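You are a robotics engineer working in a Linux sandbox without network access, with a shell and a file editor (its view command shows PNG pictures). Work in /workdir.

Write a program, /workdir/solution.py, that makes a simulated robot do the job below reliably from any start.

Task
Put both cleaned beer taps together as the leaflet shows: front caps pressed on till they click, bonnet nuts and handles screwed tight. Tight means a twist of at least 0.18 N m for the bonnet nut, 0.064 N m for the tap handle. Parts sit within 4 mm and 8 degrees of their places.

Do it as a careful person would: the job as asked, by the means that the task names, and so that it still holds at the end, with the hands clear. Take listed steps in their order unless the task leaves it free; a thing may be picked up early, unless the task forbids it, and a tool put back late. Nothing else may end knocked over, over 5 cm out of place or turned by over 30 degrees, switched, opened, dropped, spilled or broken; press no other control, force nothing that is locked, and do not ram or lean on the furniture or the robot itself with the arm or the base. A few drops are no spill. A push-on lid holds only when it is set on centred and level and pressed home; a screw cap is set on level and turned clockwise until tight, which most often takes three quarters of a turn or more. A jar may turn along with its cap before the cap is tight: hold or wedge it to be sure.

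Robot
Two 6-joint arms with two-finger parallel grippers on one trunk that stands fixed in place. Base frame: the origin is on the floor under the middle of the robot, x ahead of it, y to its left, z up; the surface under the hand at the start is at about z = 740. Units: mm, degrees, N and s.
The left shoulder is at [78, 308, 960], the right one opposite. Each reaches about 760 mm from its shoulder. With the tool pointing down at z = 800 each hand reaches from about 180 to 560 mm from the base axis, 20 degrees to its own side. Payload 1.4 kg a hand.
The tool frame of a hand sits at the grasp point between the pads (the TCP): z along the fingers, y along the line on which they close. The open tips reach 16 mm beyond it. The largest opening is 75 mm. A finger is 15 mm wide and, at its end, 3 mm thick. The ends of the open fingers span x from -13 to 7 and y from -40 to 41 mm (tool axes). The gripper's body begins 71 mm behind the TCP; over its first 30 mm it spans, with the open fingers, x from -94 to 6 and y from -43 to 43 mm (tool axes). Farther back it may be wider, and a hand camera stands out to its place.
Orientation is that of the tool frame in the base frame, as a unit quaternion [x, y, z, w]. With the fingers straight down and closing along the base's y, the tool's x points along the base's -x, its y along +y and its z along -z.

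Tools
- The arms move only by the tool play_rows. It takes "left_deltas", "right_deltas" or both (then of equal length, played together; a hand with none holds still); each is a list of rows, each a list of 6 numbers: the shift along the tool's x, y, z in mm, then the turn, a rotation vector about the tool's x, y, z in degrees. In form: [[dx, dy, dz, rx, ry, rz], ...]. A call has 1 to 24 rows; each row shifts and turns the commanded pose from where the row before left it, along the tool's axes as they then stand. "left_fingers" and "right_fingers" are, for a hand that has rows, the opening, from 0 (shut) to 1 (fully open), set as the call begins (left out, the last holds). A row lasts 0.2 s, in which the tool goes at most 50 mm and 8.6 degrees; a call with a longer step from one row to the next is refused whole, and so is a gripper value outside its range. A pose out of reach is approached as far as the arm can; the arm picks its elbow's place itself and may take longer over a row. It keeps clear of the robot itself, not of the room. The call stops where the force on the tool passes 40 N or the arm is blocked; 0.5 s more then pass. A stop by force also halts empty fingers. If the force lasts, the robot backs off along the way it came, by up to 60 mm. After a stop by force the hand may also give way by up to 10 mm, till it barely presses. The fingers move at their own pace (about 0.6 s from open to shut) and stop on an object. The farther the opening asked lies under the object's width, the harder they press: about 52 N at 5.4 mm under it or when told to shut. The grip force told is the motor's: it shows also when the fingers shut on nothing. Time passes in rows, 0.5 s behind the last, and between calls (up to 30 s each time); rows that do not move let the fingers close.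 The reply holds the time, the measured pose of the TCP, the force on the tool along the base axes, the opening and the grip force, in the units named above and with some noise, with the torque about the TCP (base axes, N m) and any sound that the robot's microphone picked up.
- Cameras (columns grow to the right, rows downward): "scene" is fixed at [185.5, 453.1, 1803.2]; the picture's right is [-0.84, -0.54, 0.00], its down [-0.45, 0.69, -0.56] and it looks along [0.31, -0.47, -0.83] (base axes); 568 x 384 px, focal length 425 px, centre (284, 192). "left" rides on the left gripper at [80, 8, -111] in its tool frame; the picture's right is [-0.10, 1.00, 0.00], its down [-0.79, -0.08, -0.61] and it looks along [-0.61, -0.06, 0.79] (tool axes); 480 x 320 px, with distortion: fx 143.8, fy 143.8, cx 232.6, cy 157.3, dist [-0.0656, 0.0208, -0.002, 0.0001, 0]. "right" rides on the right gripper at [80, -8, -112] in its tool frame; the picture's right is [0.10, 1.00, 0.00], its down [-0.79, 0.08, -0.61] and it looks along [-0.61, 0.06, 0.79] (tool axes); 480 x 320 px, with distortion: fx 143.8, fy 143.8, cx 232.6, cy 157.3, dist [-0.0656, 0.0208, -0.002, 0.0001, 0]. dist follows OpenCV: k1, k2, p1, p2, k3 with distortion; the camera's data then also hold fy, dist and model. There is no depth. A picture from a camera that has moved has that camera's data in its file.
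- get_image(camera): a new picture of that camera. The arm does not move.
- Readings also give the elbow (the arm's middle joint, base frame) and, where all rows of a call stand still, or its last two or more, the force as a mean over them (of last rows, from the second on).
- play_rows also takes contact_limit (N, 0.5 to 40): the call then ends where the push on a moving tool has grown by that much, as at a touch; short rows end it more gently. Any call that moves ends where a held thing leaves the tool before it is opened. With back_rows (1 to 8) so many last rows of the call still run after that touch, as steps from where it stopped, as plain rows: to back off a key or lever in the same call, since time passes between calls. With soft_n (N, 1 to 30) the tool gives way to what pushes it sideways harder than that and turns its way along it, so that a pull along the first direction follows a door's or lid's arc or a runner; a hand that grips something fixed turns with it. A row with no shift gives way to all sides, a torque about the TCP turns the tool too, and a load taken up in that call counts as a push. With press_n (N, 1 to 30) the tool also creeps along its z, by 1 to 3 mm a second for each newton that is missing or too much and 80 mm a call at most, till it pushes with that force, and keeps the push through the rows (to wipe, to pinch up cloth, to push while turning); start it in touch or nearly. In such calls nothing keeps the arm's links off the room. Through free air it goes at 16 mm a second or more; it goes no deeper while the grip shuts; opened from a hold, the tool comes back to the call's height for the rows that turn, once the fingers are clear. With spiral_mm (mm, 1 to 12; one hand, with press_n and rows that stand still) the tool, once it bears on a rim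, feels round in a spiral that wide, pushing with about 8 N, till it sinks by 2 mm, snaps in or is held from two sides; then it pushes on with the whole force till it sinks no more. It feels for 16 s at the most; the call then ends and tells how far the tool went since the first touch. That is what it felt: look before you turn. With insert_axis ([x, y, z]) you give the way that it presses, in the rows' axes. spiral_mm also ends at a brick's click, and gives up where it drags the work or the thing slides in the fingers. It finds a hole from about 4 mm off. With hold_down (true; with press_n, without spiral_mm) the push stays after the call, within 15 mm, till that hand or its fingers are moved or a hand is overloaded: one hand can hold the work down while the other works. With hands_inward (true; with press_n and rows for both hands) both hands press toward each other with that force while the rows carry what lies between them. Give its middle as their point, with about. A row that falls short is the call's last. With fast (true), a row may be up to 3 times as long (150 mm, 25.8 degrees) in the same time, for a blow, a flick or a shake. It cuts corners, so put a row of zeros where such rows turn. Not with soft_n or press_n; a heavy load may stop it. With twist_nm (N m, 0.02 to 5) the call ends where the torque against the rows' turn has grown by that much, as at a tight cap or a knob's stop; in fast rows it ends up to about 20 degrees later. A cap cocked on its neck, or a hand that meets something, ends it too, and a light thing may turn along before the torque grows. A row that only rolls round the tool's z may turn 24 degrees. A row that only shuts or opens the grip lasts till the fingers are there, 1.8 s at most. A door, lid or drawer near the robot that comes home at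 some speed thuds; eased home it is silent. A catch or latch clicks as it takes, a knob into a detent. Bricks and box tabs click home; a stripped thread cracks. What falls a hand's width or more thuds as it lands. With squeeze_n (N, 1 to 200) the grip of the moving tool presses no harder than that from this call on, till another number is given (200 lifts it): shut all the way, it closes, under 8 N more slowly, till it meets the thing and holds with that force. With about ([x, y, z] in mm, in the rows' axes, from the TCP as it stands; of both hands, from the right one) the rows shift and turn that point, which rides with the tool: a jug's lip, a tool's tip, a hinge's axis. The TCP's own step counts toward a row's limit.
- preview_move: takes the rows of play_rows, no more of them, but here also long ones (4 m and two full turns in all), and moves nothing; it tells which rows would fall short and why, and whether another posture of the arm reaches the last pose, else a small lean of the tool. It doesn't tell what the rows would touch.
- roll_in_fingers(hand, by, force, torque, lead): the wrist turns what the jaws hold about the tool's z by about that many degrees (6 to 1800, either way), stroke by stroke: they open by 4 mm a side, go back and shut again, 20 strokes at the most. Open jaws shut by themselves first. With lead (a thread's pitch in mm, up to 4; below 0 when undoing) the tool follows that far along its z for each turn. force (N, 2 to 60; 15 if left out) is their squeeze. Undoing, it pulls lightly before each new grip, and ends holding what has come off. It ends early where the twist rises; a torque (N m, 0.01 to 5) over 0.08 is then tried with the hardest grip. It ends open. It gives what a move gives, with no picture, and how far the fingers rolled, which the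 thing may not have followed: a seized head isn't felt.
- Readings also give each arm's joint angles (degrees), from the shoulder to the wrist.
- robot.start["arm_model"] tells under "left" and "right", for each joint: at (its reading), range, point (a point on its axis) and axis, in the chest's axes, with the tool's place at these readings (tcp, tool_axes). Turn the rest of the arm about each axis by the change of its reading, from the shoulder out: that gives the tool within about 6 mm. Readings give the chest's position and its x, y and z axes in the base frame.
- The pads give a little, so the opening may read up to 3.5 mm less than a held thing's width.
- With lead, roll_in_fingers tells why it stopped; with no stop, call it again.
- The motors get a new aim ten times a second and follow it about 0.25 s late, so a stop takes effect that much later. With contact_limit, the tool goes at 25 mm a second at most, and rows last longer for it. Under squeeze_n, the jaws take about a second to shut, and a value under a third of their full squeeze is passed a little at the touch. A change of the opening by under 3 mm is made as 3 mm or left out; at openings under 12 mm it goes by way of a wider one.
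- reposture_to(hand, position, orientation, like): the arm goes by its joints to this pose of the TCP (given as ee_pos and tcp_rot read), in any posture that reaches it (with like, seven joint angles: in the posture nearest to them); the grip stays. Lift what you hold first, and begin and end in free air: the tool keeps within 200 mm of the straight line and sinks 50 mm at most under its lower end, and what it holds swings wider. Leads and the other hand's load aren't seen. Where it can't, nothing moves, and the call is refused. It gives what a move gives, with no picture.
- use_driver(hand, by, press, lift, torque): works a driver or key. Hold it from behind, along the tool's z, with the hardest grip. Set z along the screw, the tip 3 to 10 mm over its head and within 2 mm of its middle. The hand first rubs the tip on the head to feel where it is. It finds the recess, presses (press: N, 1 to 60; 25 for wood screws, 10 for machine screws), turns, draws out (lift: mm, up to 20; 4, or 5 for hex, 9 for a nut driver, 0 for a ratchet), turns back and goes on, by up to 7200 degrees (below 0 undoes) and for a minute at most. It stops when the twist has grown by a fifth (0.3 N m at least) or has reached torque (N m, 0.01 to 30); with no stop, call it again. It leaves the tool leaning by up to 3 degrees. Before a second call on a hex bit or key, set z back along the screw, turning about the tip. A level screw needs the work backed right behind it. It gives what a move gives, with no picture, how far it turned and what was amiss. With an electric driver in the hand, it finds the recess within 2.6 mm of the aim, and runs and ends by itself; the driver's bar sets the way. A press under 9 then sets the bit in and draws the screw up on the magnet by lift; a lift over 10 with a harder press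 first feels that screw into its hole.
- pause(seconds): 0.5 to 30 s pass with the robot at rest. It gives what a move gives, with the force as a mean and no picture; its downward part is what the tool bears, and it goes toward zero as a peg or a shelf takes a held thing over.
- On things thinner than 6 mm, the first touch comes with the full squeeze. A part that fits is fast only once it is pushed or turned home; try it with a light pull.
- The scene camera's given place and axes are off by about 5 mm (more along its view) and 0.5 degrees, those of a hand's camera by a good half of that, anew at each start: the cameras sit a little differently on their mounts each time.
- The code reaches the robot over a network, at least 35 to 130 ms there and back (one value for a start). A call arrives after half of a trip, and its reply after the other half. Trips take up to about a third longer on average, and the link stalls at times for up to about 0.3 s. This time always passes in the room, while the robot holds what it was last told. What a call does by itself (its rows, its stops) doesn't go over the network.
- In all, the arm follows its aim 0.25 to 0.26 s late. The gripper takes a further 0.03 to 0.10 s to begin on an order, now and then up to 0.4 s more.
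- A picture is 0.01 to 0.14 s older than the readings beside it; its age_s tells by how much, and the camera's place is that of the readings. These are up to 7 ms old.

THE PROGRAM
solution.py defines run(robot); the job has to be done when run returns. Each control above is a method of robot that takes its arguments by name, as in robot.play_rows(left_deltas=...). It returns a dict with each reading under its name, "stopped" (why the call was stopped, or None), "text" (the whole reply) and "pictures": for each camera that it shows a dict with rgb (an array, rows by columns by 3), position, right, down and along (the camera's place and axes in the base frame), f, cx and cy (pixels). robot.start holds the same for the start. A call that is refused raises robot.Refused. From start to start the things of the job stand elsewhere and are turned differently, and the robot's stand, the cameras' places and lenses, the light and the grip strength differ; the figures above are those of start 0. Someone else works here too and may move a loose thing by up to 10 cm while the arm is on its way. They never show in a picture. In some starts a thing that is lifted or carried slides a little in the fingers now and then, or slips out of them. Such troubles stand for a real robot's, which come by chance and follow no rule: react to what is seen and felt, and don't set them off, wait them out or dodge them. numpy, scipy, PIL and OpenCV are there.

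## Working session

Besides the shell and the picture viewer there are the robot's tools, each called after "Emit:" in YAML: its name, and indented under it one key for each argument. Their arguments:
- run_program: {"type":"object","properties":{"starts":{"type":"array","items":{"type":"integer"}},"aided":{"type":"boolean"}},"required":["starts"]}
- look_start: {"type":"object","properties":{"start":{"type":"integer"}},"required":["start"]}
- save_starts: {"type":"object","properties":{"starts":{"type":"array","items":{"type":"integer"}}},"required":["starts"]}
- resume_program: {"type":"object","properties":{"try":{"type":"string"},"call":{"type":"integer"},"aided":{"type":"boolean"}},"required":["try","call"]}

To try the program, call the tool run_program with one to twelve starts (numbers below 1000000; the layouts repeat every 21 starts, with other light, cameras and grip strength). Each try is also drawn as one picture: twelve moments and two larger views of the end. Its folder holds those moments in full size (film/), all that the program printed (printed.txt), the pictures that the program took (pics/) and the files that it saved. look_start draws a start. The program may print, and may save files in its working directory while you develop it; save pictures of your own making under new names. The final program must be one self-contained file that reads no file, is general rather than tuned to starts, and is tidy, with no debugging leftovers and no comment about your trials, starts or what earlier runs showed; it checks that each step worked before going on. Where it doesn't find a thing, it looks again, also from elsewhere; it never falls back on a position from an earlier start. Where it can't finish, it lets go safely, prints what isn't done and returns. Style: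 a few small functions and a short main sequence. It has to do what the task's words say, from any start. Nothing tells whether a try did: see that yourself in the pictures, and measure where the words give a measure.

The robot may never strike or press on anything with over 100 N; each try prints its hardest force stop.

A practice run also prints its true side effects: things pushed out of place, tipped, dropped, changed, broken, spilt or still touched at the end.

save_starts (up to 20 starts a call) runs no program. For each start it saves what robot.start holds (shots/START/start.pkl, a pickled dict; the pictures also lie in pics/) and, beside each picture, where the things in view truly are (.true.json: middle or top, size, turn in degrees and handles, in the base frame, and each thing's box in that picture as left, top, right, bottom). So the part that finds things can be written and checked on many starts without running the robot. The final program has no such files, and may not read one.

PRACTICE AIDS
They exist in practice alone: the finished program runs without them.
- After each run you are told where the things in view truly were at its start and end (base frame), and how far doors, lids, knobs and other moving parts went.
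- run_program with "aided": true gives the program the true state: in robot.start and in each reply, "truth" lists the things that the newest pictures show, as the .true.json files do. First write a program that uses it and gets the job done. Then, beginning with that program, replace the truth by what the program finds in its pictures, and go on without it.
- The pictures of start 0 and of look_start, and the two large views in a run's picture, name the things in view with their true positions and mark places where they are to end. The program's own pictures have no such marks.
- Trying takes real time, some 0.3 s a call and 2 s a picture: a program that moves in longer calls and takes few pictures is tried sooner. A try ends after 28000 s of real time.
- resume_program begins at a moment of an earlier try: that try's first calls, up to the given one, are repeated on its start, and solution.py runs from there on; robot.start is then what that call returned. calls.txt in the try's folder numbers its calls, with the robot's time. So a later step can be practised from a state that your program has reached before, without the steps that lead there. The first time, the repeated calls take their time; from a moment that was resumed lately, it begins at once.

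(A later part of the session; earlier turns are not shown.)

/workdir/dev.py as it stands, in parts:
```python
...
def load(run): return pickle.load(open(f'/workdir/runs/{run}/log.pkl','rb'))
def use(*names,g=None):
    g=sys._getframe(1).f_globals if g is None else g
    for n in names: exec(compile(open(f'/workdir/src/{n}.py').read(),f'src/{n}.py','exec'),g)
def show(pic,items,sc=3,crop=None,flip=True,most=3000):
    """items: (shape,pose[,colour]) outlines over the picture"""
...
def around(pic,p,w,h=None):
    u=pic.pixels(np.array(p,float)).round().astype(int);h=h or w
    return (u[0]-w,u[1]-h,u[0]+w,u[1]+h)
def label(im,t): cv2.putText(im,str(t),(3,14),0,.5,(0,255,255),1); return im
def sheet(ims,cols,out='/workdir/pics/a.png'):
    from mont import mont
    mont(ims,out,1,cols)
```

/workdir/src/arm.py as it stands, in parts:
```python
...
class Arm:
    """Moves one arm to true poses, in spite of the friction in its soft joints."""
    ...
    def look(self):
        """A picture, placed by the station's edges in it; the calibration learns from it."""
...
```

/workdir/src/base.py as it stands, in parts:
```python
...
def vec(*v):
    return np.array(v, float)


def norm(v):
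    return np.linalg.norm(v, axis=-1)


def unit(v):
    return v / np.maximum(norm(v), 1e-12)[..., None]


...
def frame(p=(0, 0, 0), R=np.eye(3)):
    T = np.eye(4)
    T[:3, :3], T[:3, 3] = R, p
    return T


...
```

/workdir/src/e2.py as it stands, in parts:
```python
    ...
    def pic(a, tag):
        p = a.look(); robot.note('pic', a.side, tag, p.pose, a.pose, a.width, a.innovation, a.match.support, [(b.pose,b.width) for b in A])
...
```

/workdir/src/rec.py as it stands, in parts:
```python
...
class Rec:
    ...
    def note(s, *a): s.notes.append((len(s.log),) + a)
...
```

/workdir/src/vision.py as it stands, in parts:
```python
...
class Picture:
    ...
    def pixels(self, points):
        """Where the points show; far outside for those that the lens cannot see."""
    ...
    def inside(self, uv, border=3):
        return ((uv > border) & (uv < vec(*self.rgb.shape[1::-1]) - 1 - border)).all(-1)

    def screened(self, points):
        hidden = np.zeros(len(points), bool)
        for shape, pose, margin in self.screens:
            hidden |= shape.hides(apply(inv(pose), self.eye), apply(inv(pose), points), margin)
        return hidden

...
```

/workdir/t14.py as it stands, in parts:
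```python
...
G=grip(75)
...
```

Emit:
run_program:
  starts: [0,2,4,13]
  aided: true

```text
start 0: the program ran to its end; ended at 254 s after 159 calls; force stops 0; side effects: none; picture: runs/009_start0/film.png
truly, at the start (base frame, mm): valve piston middle [425.0, 260.0, 767.0], turned -90.0 degrees; ball lever middle [495.0, 260.0, 788.0], turned -90.0 degrees; ball washer middle [457.0, 198.0, 756.0], turned -84.0 degrees; brass collar middle [399.0, 56.0, 746.0], turned -64.0 degrees; beer badge middle [567.0, 160.0, 787.0], turned -90.0 degrees; valve piston middle [425.0, -340.0, 767.0], turned -90.0 degrees; ball lever middle [495.0, -340.0, 788.0], turned -90.0 degrees; brass collar middle [415.0, -527.0, 746.0], turned -25.0 degrees; water badge middle [567.0, -440.0, 787.0], turned -90.0 degrees; front cap middle [446.0, 134.0, 763.0], turned -105.0 degrees; bonnet nut middle [520.0, 188.0, 761.0], turned -57.0 degrees; tap handle middle [567.0, 260.0, 797.0], turned -90.0 degrees; front cap middle [478.0, -395.0, 763.0], turned -74.0 degrees; bonnet nut middle [499.0, -456.0, 761.0], turned -151.0 degrees; tap handle middle [583.0, -319.0, 761.0], turned 31.0 degrees
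truly, at the end (base frame, mm): valve piston middle [425.0, 260.0, 767.0], turned -90.0 degrees; ball lever middle [495.0, 260.0, 788.0], turned -90.0 degrees; ball washer middle [457.0, 198.0, 756.0], turned -84.0 degrees; brass collar middle [399.0, 56.0, 746.0], turned -64.0 degrees; beer badge middle [567.0, 160.0, 787.0], turned -90.0 degrees; valve piston middle [425.0, -340.0, 767.0], turned -90.0 degrees; ball lever middle [495.0, -340.0, 788.0], turned -90.0 degrees; ball washer middle [478.0, -24.0, 746.0], turned -47.0 degrees; brass collar middle [415.0, -527.0, 746.0], turned -25.0 degrees; water badge middle [567.0, -440.0, 787.0], turned -90.0 degrees; front cap middle [446.0, 134.0, 763.0], turned -105.0 degrees; bonnet nut middle [520.0, 188.0, 761.0], turned -57.0 degrees; tap handle middle [567.0, 260.0, 797.0], turned -90.0 degrees; front cap middle [478.0, -395.0, 763.0], turned -74.0 degrees; bonnet nut middle [499.0, -456.0, 761.0], turned -151.0 degrees; tap handle middle [583.0, -319.0, 761.0], turned 31.0 degrees
real 244 cpu 17

start 2: the program ran to its end; ended at 255 s after 156 calls; force stops 0; side effects: none; picture: runs/009_start2/film.png
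truly, at the start (base frame, mm): valve piston middle [375.0, 310.0, 767.0], turned -90.0 degrees; ball lever middle [445.0, 310.0, 788.0], turned -90.0 degrees; brass collar middle [513.0, 400.0, 746.0], turned 74.0 degrees; beer badge middle [517.0, 210.0, 787.0], turned -90.0 degrees; valve piston middle [375.0, -290.0, 767.0], turned -90.0 degrees; ball lever middle [445.0, -290.0, 788.0], turned -90.0 degrees; brass collar middle [612.0, -490.0, 746.0], turned -75.0 degrees; water badge middle [517.0, -390.0, 787.0], turned -90.0 degrees; front cap middle [397.0, 215.0, 763.0], turned -98.0 degrees; bonnet nut middle [454.0, 226.0, 761.0], turned -87.0 degrees; tap handle middle [517.0, 293.0, 761.0], turned 96.0 degrees; front cap middle [362.0, -376.0, 763.0], turned -101.0 degrees; bonnet nut middle [437.0, -364.0, 761.0], turned -165.0 degrees; tap handle middle [517.0, -290.0, 797.0], turned -90.0 degrees
truly, at the end (base frame, mm): valve piston middle [375.0, 310.0, 767.0], turned -90.0 degrees; ball lever middle [445.0, 310.0, 788.0], turned -90.0 degrees; ball washer middle [458.0, -56.0, 746.0], turned 30.0 degrees; brass collar middle [513.0, 400.0, 746.0], turned 74.0 degrees; beer badge middle [517.0, 210.0, 787.0], turned -90.0 degrees; valve piston middle [375.0, -290.0, 767.0], turned -90.0 degrees; ball lever middle [445.0, -290.0, 788.0], turned -90.0 degrees; brass collar middle [612.0, -490.0, 746.0], turned -75.0 degrees; water badge middle [517.0, -390.0, 787.0], turned -90.0 degrees; front cap middle [397.0, 215.0, 763.0], turned -98.0 degrees; bonnet nut middle [454.0, 226.0, 761.0], turned -87.0 degrees; tap handle middle [517.0, 293.0, 761.0], turned 96.0 degrees; front cap middle [362.0, -376.0, 763.0], turned -101.0 degrees; bonnet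 nut middle [437.0, -364.0, 761.0], turned -165.0 degrees; tap handle middle [517.0, -290.0, 797.0], turned -89.0 degrees
real 243 cpu 17

start 4: the program ran to its end; ended at 260 s after 156 calls; force stops 0; side effects: none; picture: runs/009_start4/film.png
truly, at the start (base frame, mm): valve piston middle [375.0, 410.0, 767.0], turned -90.0 degrees; ball lever middle [445.0, 410.0, 788.0], turned -90.0 degrees; ball washer middle [345.0, 352.0, 756.0], turned -72.0 degrees; beer badge middle [517.0, 310.0, 787.0], turned -90.0 degrees; valve piston middle [375.0, -190.0, 767.0], turned -90.0 degrees; ball lever middle [445.0, -190.0, 788.0], turned -90.0 degrees; brass collar middle [613.0, -229.0, 746.0], turned 78.0 degrees; water badge middle [517.0, -290.0, 787.0], turned -90.0 degrees; front cap middle [382.0, 350.0, 768.0], turned -90.0 degrees; bonnet nut middle [381.0, 301.0, 761.0], turned -101.0 degrees; tap handle middle [436.0, 333.0, 761.0], turned -91.0 degrees; front cap middle [353.0, -282.0, 760.0], turned 11.0 degrees; bonnet nut middle [476.0, -318.0, 761.0], turned -66.0 degrees; tap handle middle [498.0, -227.0, 761.0], turned 87.0 degrees
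truly, at the end (base frame, mm): valve piston middle [375.0, 410.0, 767.0], turned -90.0 degrees; ball lever middle [445.0, 410.0, 788.0], turned -90.0 degrees; ball washer middle [345.0, 352.0, 756.0], turned -72.0 degrees; brass collar middle [644.0, 78.0, 746.0], turned -4.0 degrees; beer badge middle [517.0, 310.0, 787.0], turned -90.0 degrees; valve piston middle [375.0, -190.0, 767.0], turned -90.0 degrees; ball lever middle [445.0, -190.0, 788.0], turned -90.0 degrees; brass collar middle [613.0, -229.0, 746.0], turned 78.0 degrees; water badge middle [517.0, -290.0, 787.0], turned -90.0 degrees; front cap middle [382.0, 350.0, 768.0], turned -90.0 degrees; bonnet nut middle [381.0, 301.0, 761.0], turned -101.0 degrees; tap handle middle [436.0, 333.0, 761.0], turned -91.0 degrees; front cap middle [353.0, -282.0, 760.0], turned 11.0 degrees; bonnet nut middle [476.0, -318.0, 761.0], turned -66.0 degrees; tap handle middle [498.0, -227.0, 761.0], turned 87.0 degrees
real 239 cpu 17

start 13: the program ran to its end; ended at 250 s after 156 calls; force stops 0; side effects: none; picture: runs/009_start13/film.png
truly, at the start (base frame, mm): valve piston middle [375.0, 360.0, 767.0], turned -90.0 degrees; ball lever middle [445.0, 360.0, 788.0], turned -90.0 degrees; ball washer middle [288.0, 179.0, 746.0], turned -141.0 degrees; brass collar middle [439.0, 4.0, 746.0], turned 142.0 degrees; beer badge middle [517.0, 260.0, 787.0], turned -90.0 degrees; valve piston middle [375.0, -240.0, 767.0], turned -90.0 degrees; ball lever middle [445.0, -240.0, 788.0], turned -90.0 degrees; brass collar middle [460.0, -471.0, 746.0], turned -83.0 degrees; water badge middle [517.0, -340.0, 787.0], turned -90.0 degrees; front cap middle [469.0, 246.0, 763.0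], turned -97.0 degrees; bonnet nut middle [404.0, 251.0, 761.0], turned -92.0 degrees; tap handle middle [518.0, 324.0, 761.0], turned 28.0 degrees; front cap middle [481.0, -309.0, 763.0], turned -69.0 degrees; bonnet nut middle [384.0, -356.0, 761.0], turned -96.0 degrees; tap handle middle [517.0, -240.0, 797.0], turned -90.0 degrees
truly, at the end (base frame, mm): valve piston middle [375.0, 360.0, 767.0], turned -90.0 degrees; ball lever middle [445.0, 360.0, 788.0], turned -90.0 degrees; ball washer middle [288.0, 179.0, 746.0], turned -141.0 degrees; brass collar middle [439.0, 4.0, 746.0], turned 142.0 degrees; beer badge middle [517.0, 260.0, 787.0], turned -90.0 degrees; valve piston middle [375.0, -240.0, 767.0], turned -90.0 degrees; ball lever middle [445.0, -240.0, 788.0], turned -90.0 degrees; brass collar middle [460.0, -471.0, 746.0], turned -83.0 degrees; water badge middle [517.0, -340.0, 787.0], turned -90.0 degrees; front cap middle [469.0, 246.0, 763.0], turned -97.0 degrees; bonnet nut middle [404.0, 251.0, 761.0], turned -92.0 degrees; tap handle middle [518.0, 324.0, 761.0], turned 28.0 degrees; front cap middle [481.0, -309.0, 763.0], turned -69.0 degrees; bonnet nut middle [384.0, -356.0, 761.0], turned -96.0 degrees; tap handle middle [517.0, -240.0, 797.0], turned -90.0 degrees
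real 241 cpu 17
```

```bash
cd /workdir; cat >> dev.py <<'E'
def pics(run,tag=None,side=None,g=None):
    g=sys._getframe(1).f_globals if g is None else g
    D=load(run);out=[]
    for n in D['notes']:
        if n[1]=='pic' and tag in(None,n[3]) and side in(None,n[2]):
            r=D['log'][n[0]-1][2];p=g['Picture'](r['pictures'][n[2]]);p.given=p.pose;p.pose=n[4];p.tool=n[5];p.width=n[6];p.note=n;p.truth=r.get('truth');p.side=n[2];p.tag=n[3];p.run=run
            p.screens=[(g['gripper'](p.width),p.tool,3)];out.append(p)
    return out
E
cat > t16.py <<'E'
from dev import *
use('base','vision','m0')
P=pics('009_start0','tap','left')
for p in P: print(p.note[7],round(p.note[8],2))
sheet([label(show(p,[],3.5,around(p,(550,-40,838),70,60)),i) for i,p in enumerate(P)][:9],3)
E
python3 t16.py
```

```text
[-1.53  1.49  1.74 -0.03  0.48 -0.3 ] 0.79
[ 1.47  0.54 -0.45  0.06 -0.06  0.27] 0.8
[-1.4  -1.38 -0.92  0.15  0.15 -0.27] 0.81
[-0.7   0.38  0.73 -0.    0.21 -0.13] 0.81
[-0.16 -0.15 -0.32 -0.06  0.02  0.03] 0.8
[ 0.  0.  0.  0. -0.  0.] 0
[-4.76  1.59  0.12  0.05 -0.33 -0.19] 0.76
[-1.84  0.7   0.53  0.23  0.1   0.16] 0.71
[ 0.63 -0.01 -0.16 -0.02  0.29 -0.3 ] 0.72
[ 0.83 -1.23 -0.22 -0.05 -0.15 -0.29] 0.64
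```

View /workdir/pics/a.png

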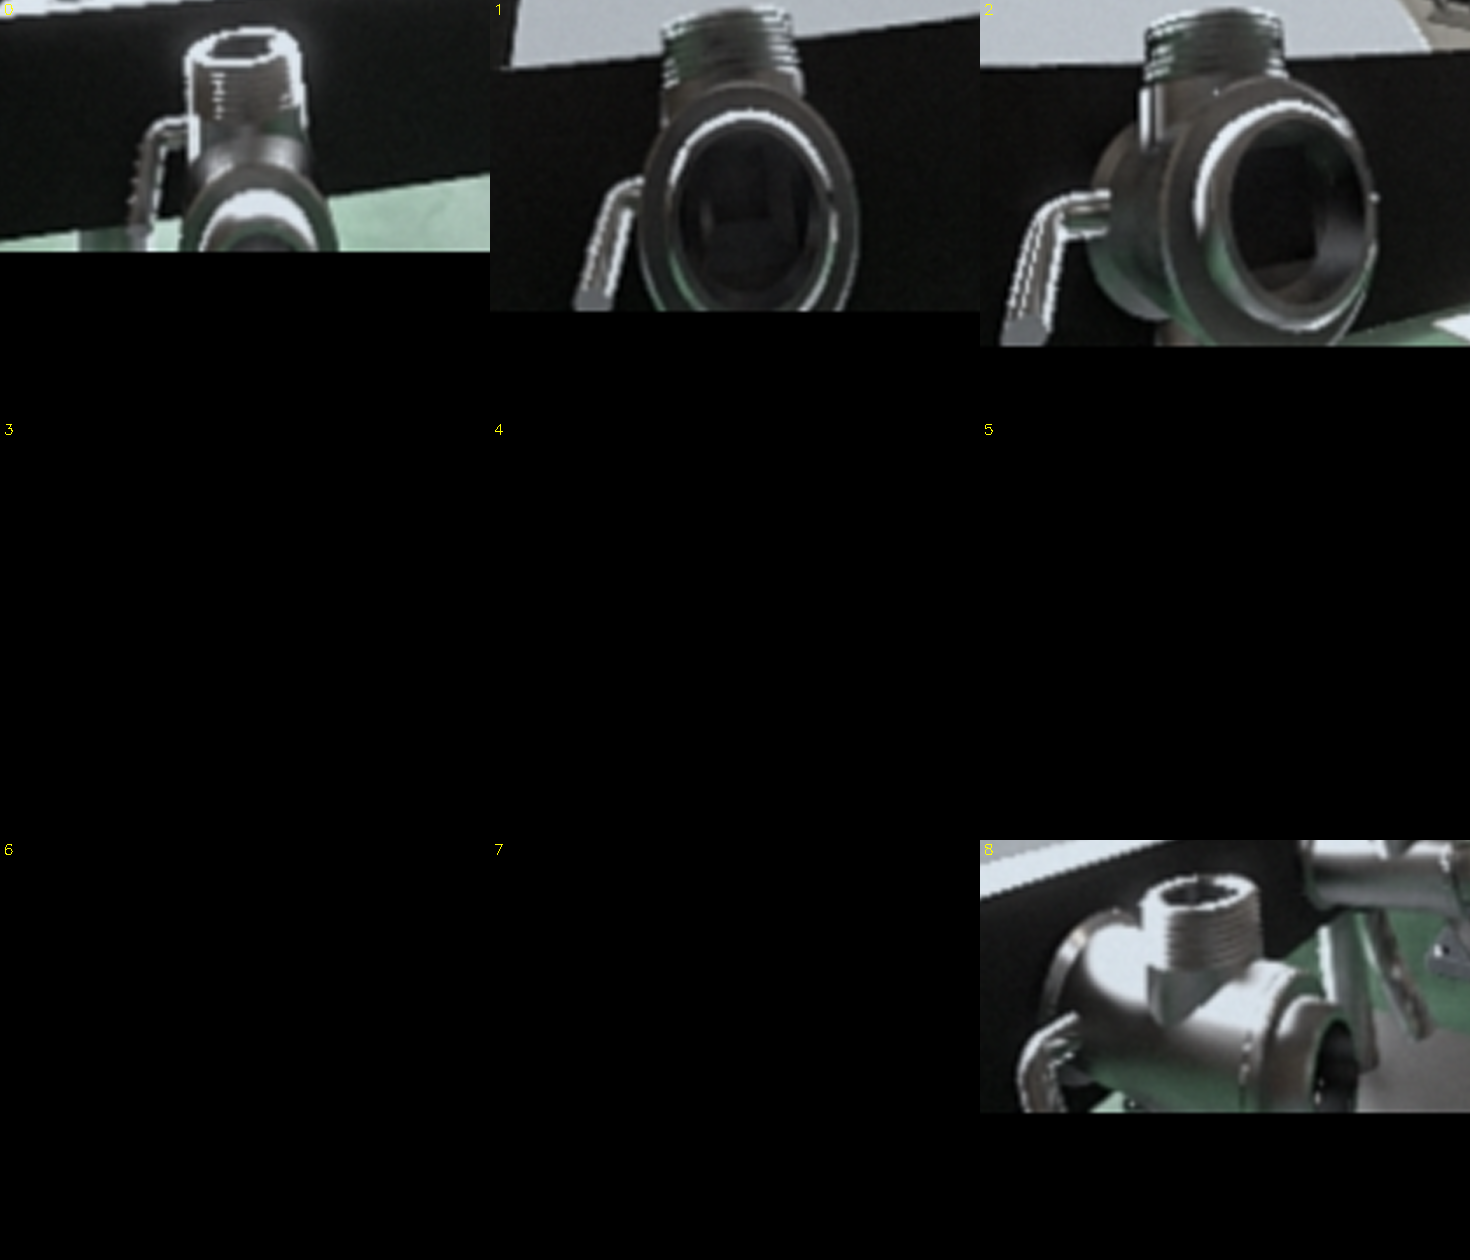

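```bash
cd /workdir; cat > t16.py <<'E'
from dev import *
use('base','vision','m0')
P=pics('009_start2','tray','left')
ims=[label(show(p,[],1.5,(0,0,480,170)),i) for i,p in enumerate(P)]
sheet(ims,2)
P=pics('009_start2','side')+pics('009_start13','side')
sheet([label(show(p,[],2.5,(140,0,340,200)),i) for i,p in enumerate(P) if i%4 in(1,2,3)][:6],3,'pics/b.png')
E
python3 t16.py
```

```text
(no output)
```

View /workdir/pics/a.png

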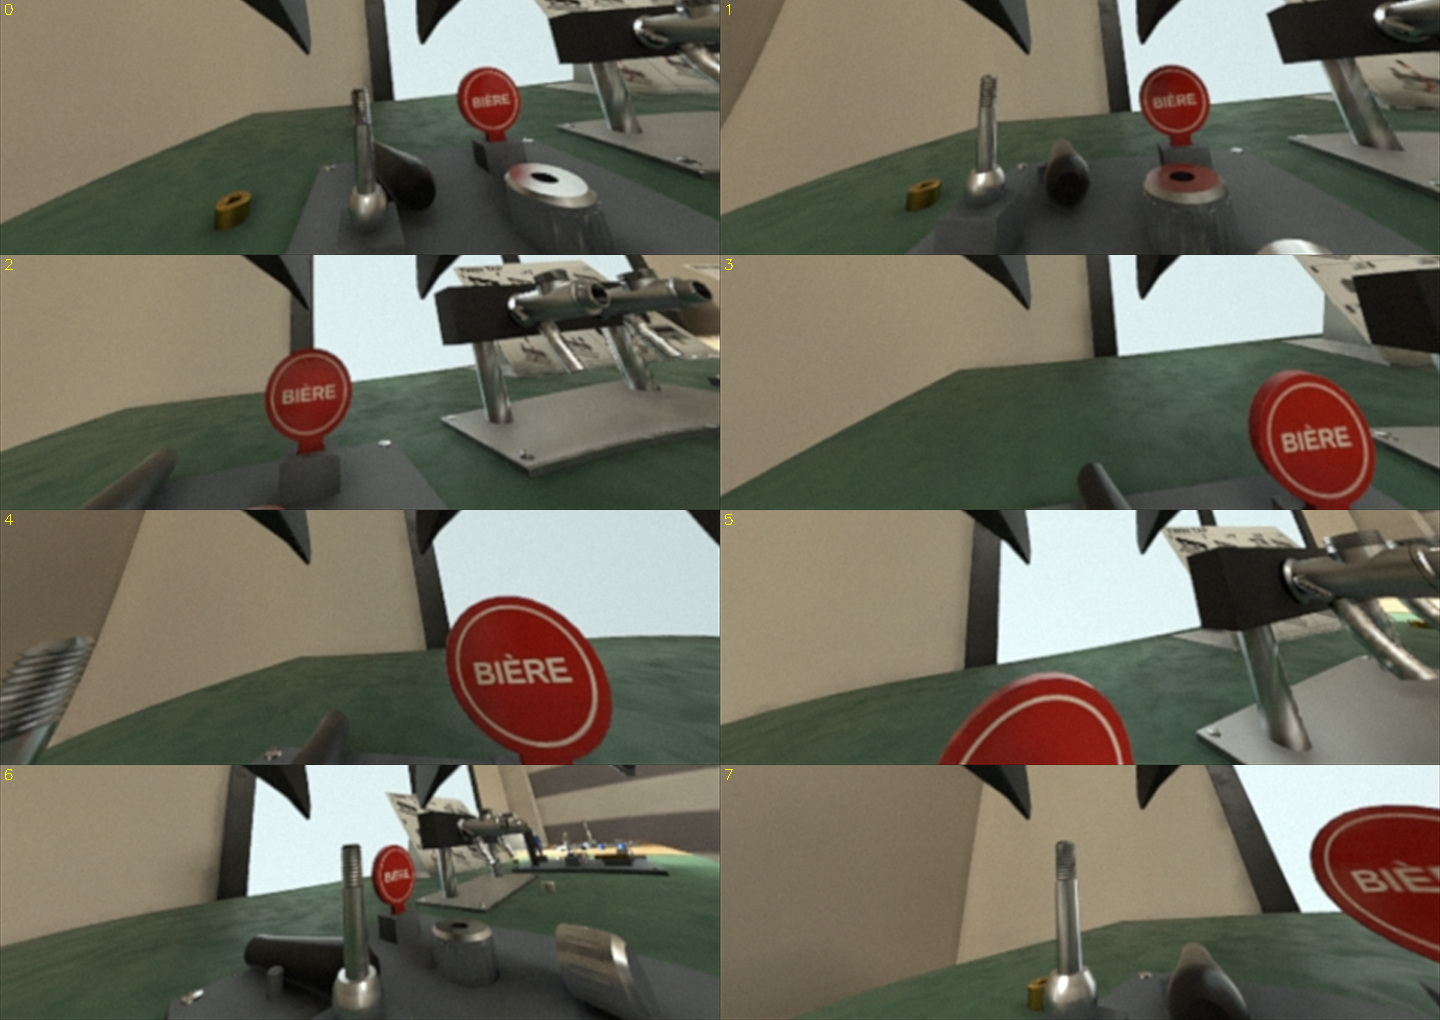

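View /workdir/pics/b.png

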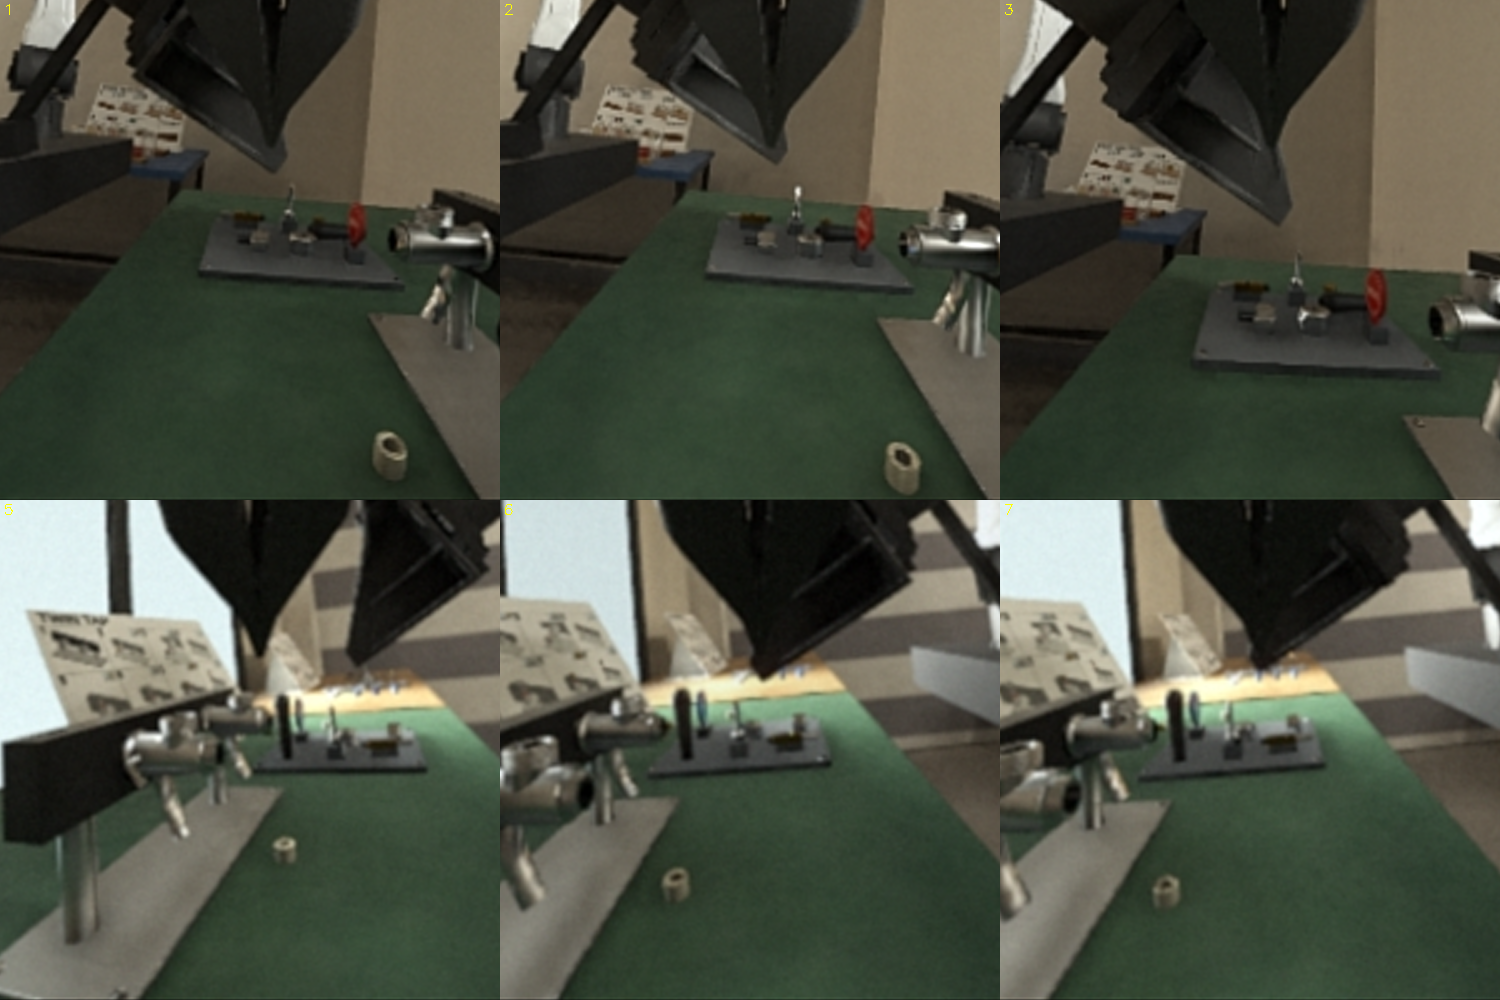

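```bash
cd /workdir; cat >> dev.py <<'E'
def ortho(pic,O,u,v,ur,vr,sc=6,step=10,gain=None):
    """view of plane O+a*u+b*v, a right, b up, with grid"""
    a=ur[0]+(np.arange(int((ur[1]-ur[0])*sc))+.5)/sc;b=vr[1]-(np.arange(int((vr[1]-vr[0])*sc))+.5)/sc
    P=np.array(O,float)+a[None,:,None]*np.array(u,float)+b[:,None,None]*np.array(v,float)
    uv=pic.pixels(P).astype(np.float32)
    im=cv2.remap(pic.rgb[...,::-1],uv,None,cv2.INTER_LANCZOS4)
    im=(np.clip(im/255,0,1)**(gain or .7)*255).astype(np.uint8)
    for A in range(int(np.ceil(ur[0]/step))*step,int(ur[1])+1,step):
        x=int(round((A-ur[0])*sc));cv2.putText(im,str(A),(x-10,im.shape[0]-3),0,.35,(0,255,255),1)
        for B in range(int(np.ceil(vr[0]/step))*step,int(vr[1])+1,step):
            y=int(round((vr[1]-B)*sc));cv2.drawMarker(im,(x,y),(0,0,255),0,5)
    for B in range(int(np.ceil(vr[0]/step))*step,int(vr[1])+1,step):
        cv2.putText(im,str(B),(1,int((vr[1]-B)*sc)+4),0,.35,(0,255,255),1)
    return im
def allpics(g,runs=('009_start0','009_start2','009_start4','009_start13')):
    return [p for r in runs for p in pics(r,g=g)]
E
cat > t17.py <<'E'
from dev import *
use('base','vision','m0','arm')
out=[]
for s in (3,17,10,9):
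    D=load(f'008_start{s}');o=D['notes'][0][2]
    class R: start=D['start']
    A={h:Arm(R,h,frame(o)) for h in('left','right')}
    for k,n in enumerate(D['notes']):
        if n[1]!='pic': continue
        a=A[n[2]];a.q=n[3];r=D['log'][n[0]-1][2];R.get_image=lambda camera:r
        if D['notes'][k-1][1]=='settle': continue
        p=a.look();p.tool=a.pose;p.width=75;p.side=n[2];p.tag='cal';p.run=f'008_start{s}';p.truth=r['truth'];p.o=o;out.append(p)
for s in (0,2,4,13):
    o=load(f'009_start{s}')['notes'][0][2]
    for p in pics(f'009_start{s}'): p.o=o;out.append(p)
L=[]
for p in out:
    d=dict(p.__dict__);d['rgb']=p.rgb.astype(np.uint8);d.pop('screens');L.append(d)
pickle.dump(L,open('db.pkl','wb'));print(len(L))
E
python3 t17.py
cat >> dev.py <<'E'
def db(name='db.pkl'):
    g=sys._getframe(1).f_globals;out=[];G={}
    for d in pickle.load(open('/workdir/'+name,'rb')):
        p=g['Picture'].__new__(g['Picture']);p.__dict__.update(d);p.rgb=p.rgb.astype(np.float32)
        w=round(p.width);G[w]=G.get(w) or g['gripper'](w);p.screens=[(G[w],p.tool,3)];out.append(p)
    return out
def best(P,pt,direction,n=3,power=3,pad=25):
    """pictures that see pt from about this direction, near"""
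    pt=np.array(pt,float);d=np.array(direction,float);d/=np.linalg.norm(d);sc=[]
    Q=pt+pad*np.array([[0,0,0],[1,0,0],[-1,0,0],[0,1,0],[0,-1,0],[0,0,1],[0,0,-1]])
    for p in P:
        v=p.eye-pt;r=np.linalg.norm(v)
        ok=p.inside(p.pixels(Q)).all() and not p.screened(Q).any()
        sc.append(ok*max(0,v@d/r)**power/r)
    return [P[i] for i in np.argsort(sc)[::-1][:n]]
E
cat > t16.py <<'E'
from dev import *
use('base','vision','m0')
P=db()
ims=[]
for y,d in((-40,1),(-160,-1)):
  for p in best(P,(555,y,835),(0,d,0),2,8):
    print(p.run,p.eye);ims.append(ortho(p,(0,y,0),X,Z,(500,630),(760,880),5.5))
sheet(ims,2)
E
python3 t16.py
```

```text
473
009_start4 [435.08 308.24 823.55]
009_start13 [433.17 309.96 822.34]
009_start13 [ 469.96 -417.02  821.06]
009_start0 [ 469.87 -416.9   821.28]
```

View /workdir/pics/a.png

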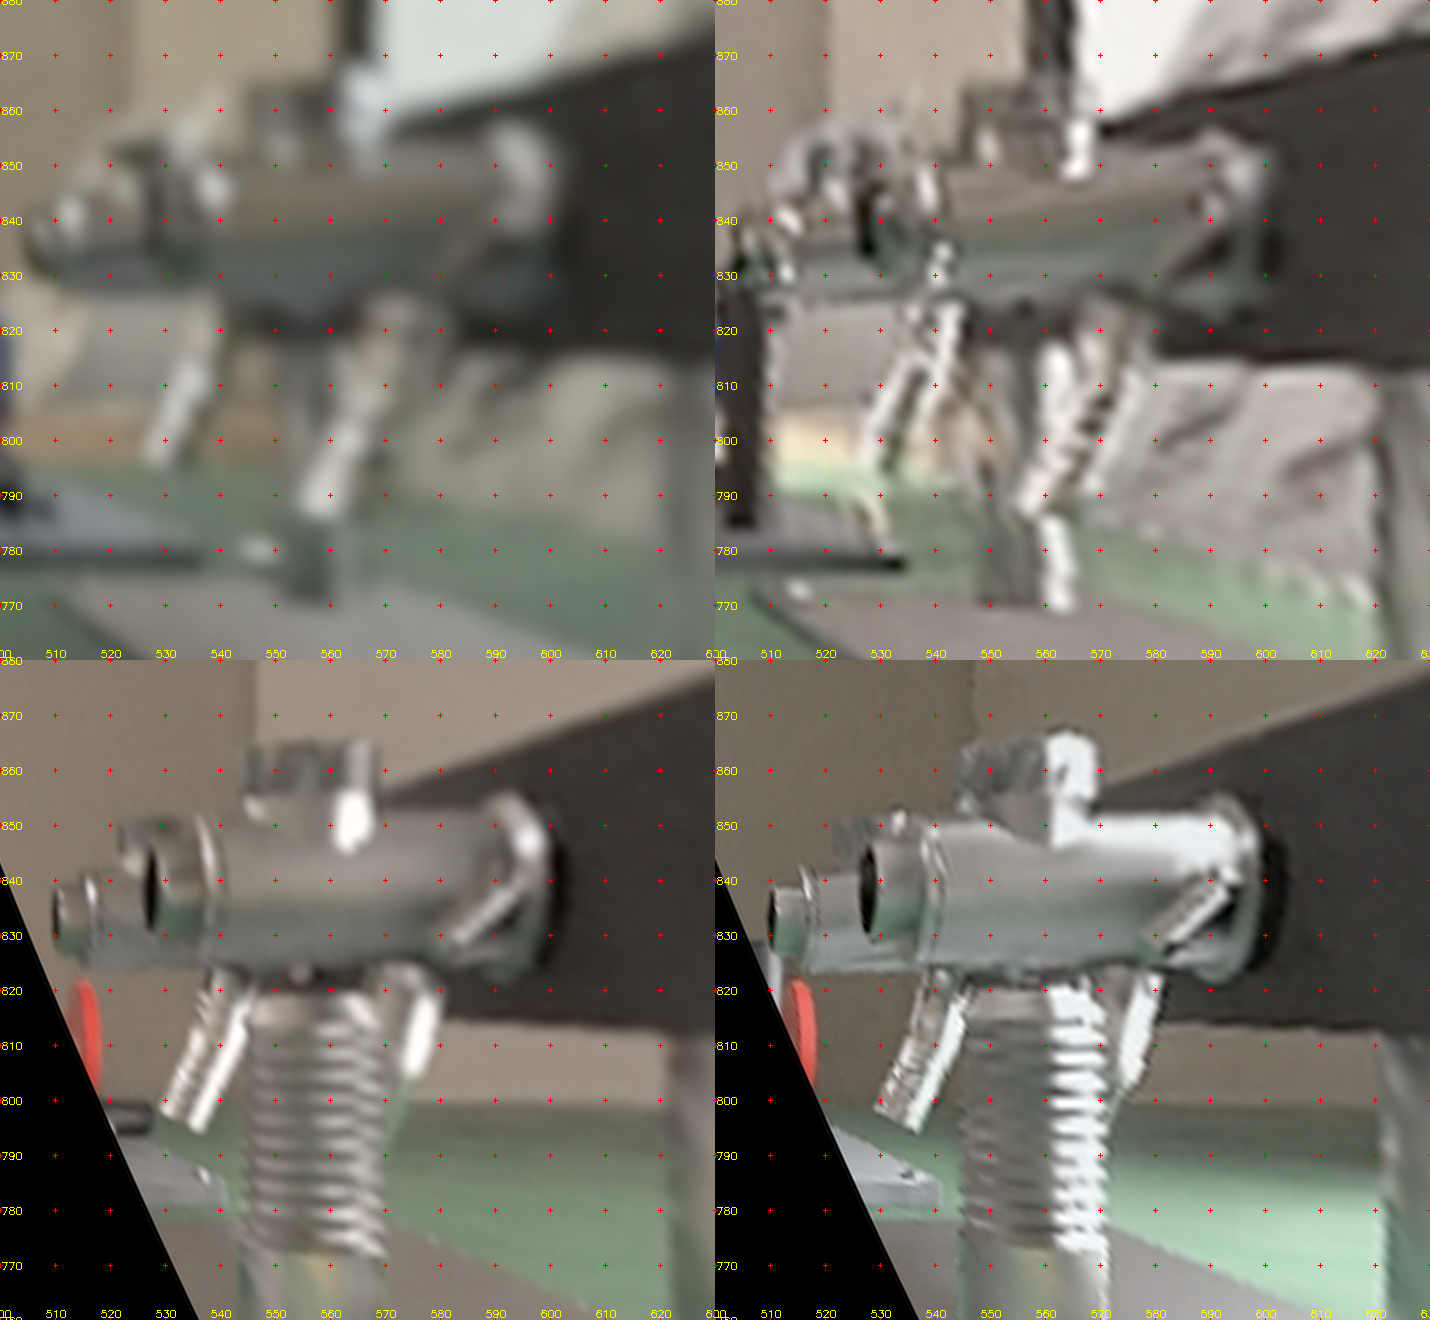

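```bash
cd /workdir; cat > t16.py <<'E'
from dev import *
use('base','vision','m0')
P=db()
def facing(pt,d,ur,vr,n=1,sc=6,power=4,Q=P,pad=20):
    out=[]
    for p in best(Q,pt,d,n,power,pad):
        v=p.eye-pt;u=unit(np.cross(Z,v));print(p.run,(v).round())
        out.append(ortho(p,(pt[0],pt[1],0),u,Z,ur,vr,sc))
    return out
ims=facing(vec(495,260,790),(-1,0,.1),(-20,20),(745,830),2,7)+facing(vec(495,-340,790),(-1,0,.1),(-20,20),(745,830),1,7)
ims+=facing(vec(567,-340,800),(-1,0,.1),(-20,20),(745,850),2,7,pad=40)
sheet(ims,5)
ims=[ortho(p,(564,0,0),-Y,Z,(-190,-130),(745,830),6) for p in best(P,(567,160,785),(-1,0,0.1),1,4,35)]
ims+=[ortho(p,(0,y,0),X,Z,(385,465),(745,785),6) for y,d in((260,-1),(-340,1)) for p in best(P,(425,y,767),(0,d,.1),1,6,35)]
ims+=[ortho(p,(0,0,772.5),X,Y,(385,465),(y-25,y+25),6) for y in(260,-340) for p in best(P,(425,y,767),(0,0,1),1,3,35)]
ims+=[ortho(p,(0,0,866),X,Y,(585,635),(-20,45),6) for p in best(P,(611,10,866),(0,0,1),1,2,20)]
sheet(ims,3,'pics/b.png')
E
python3 t16.py
```

```text
009_start4 [-97.  -6.  41.]
009_start2 [-96.  -1.  42.]
009_start4 [-95.  -1.  38.]
009_start13 [-166.   -0.   29.]
009_start4 [-167.   -1.   28.]
```

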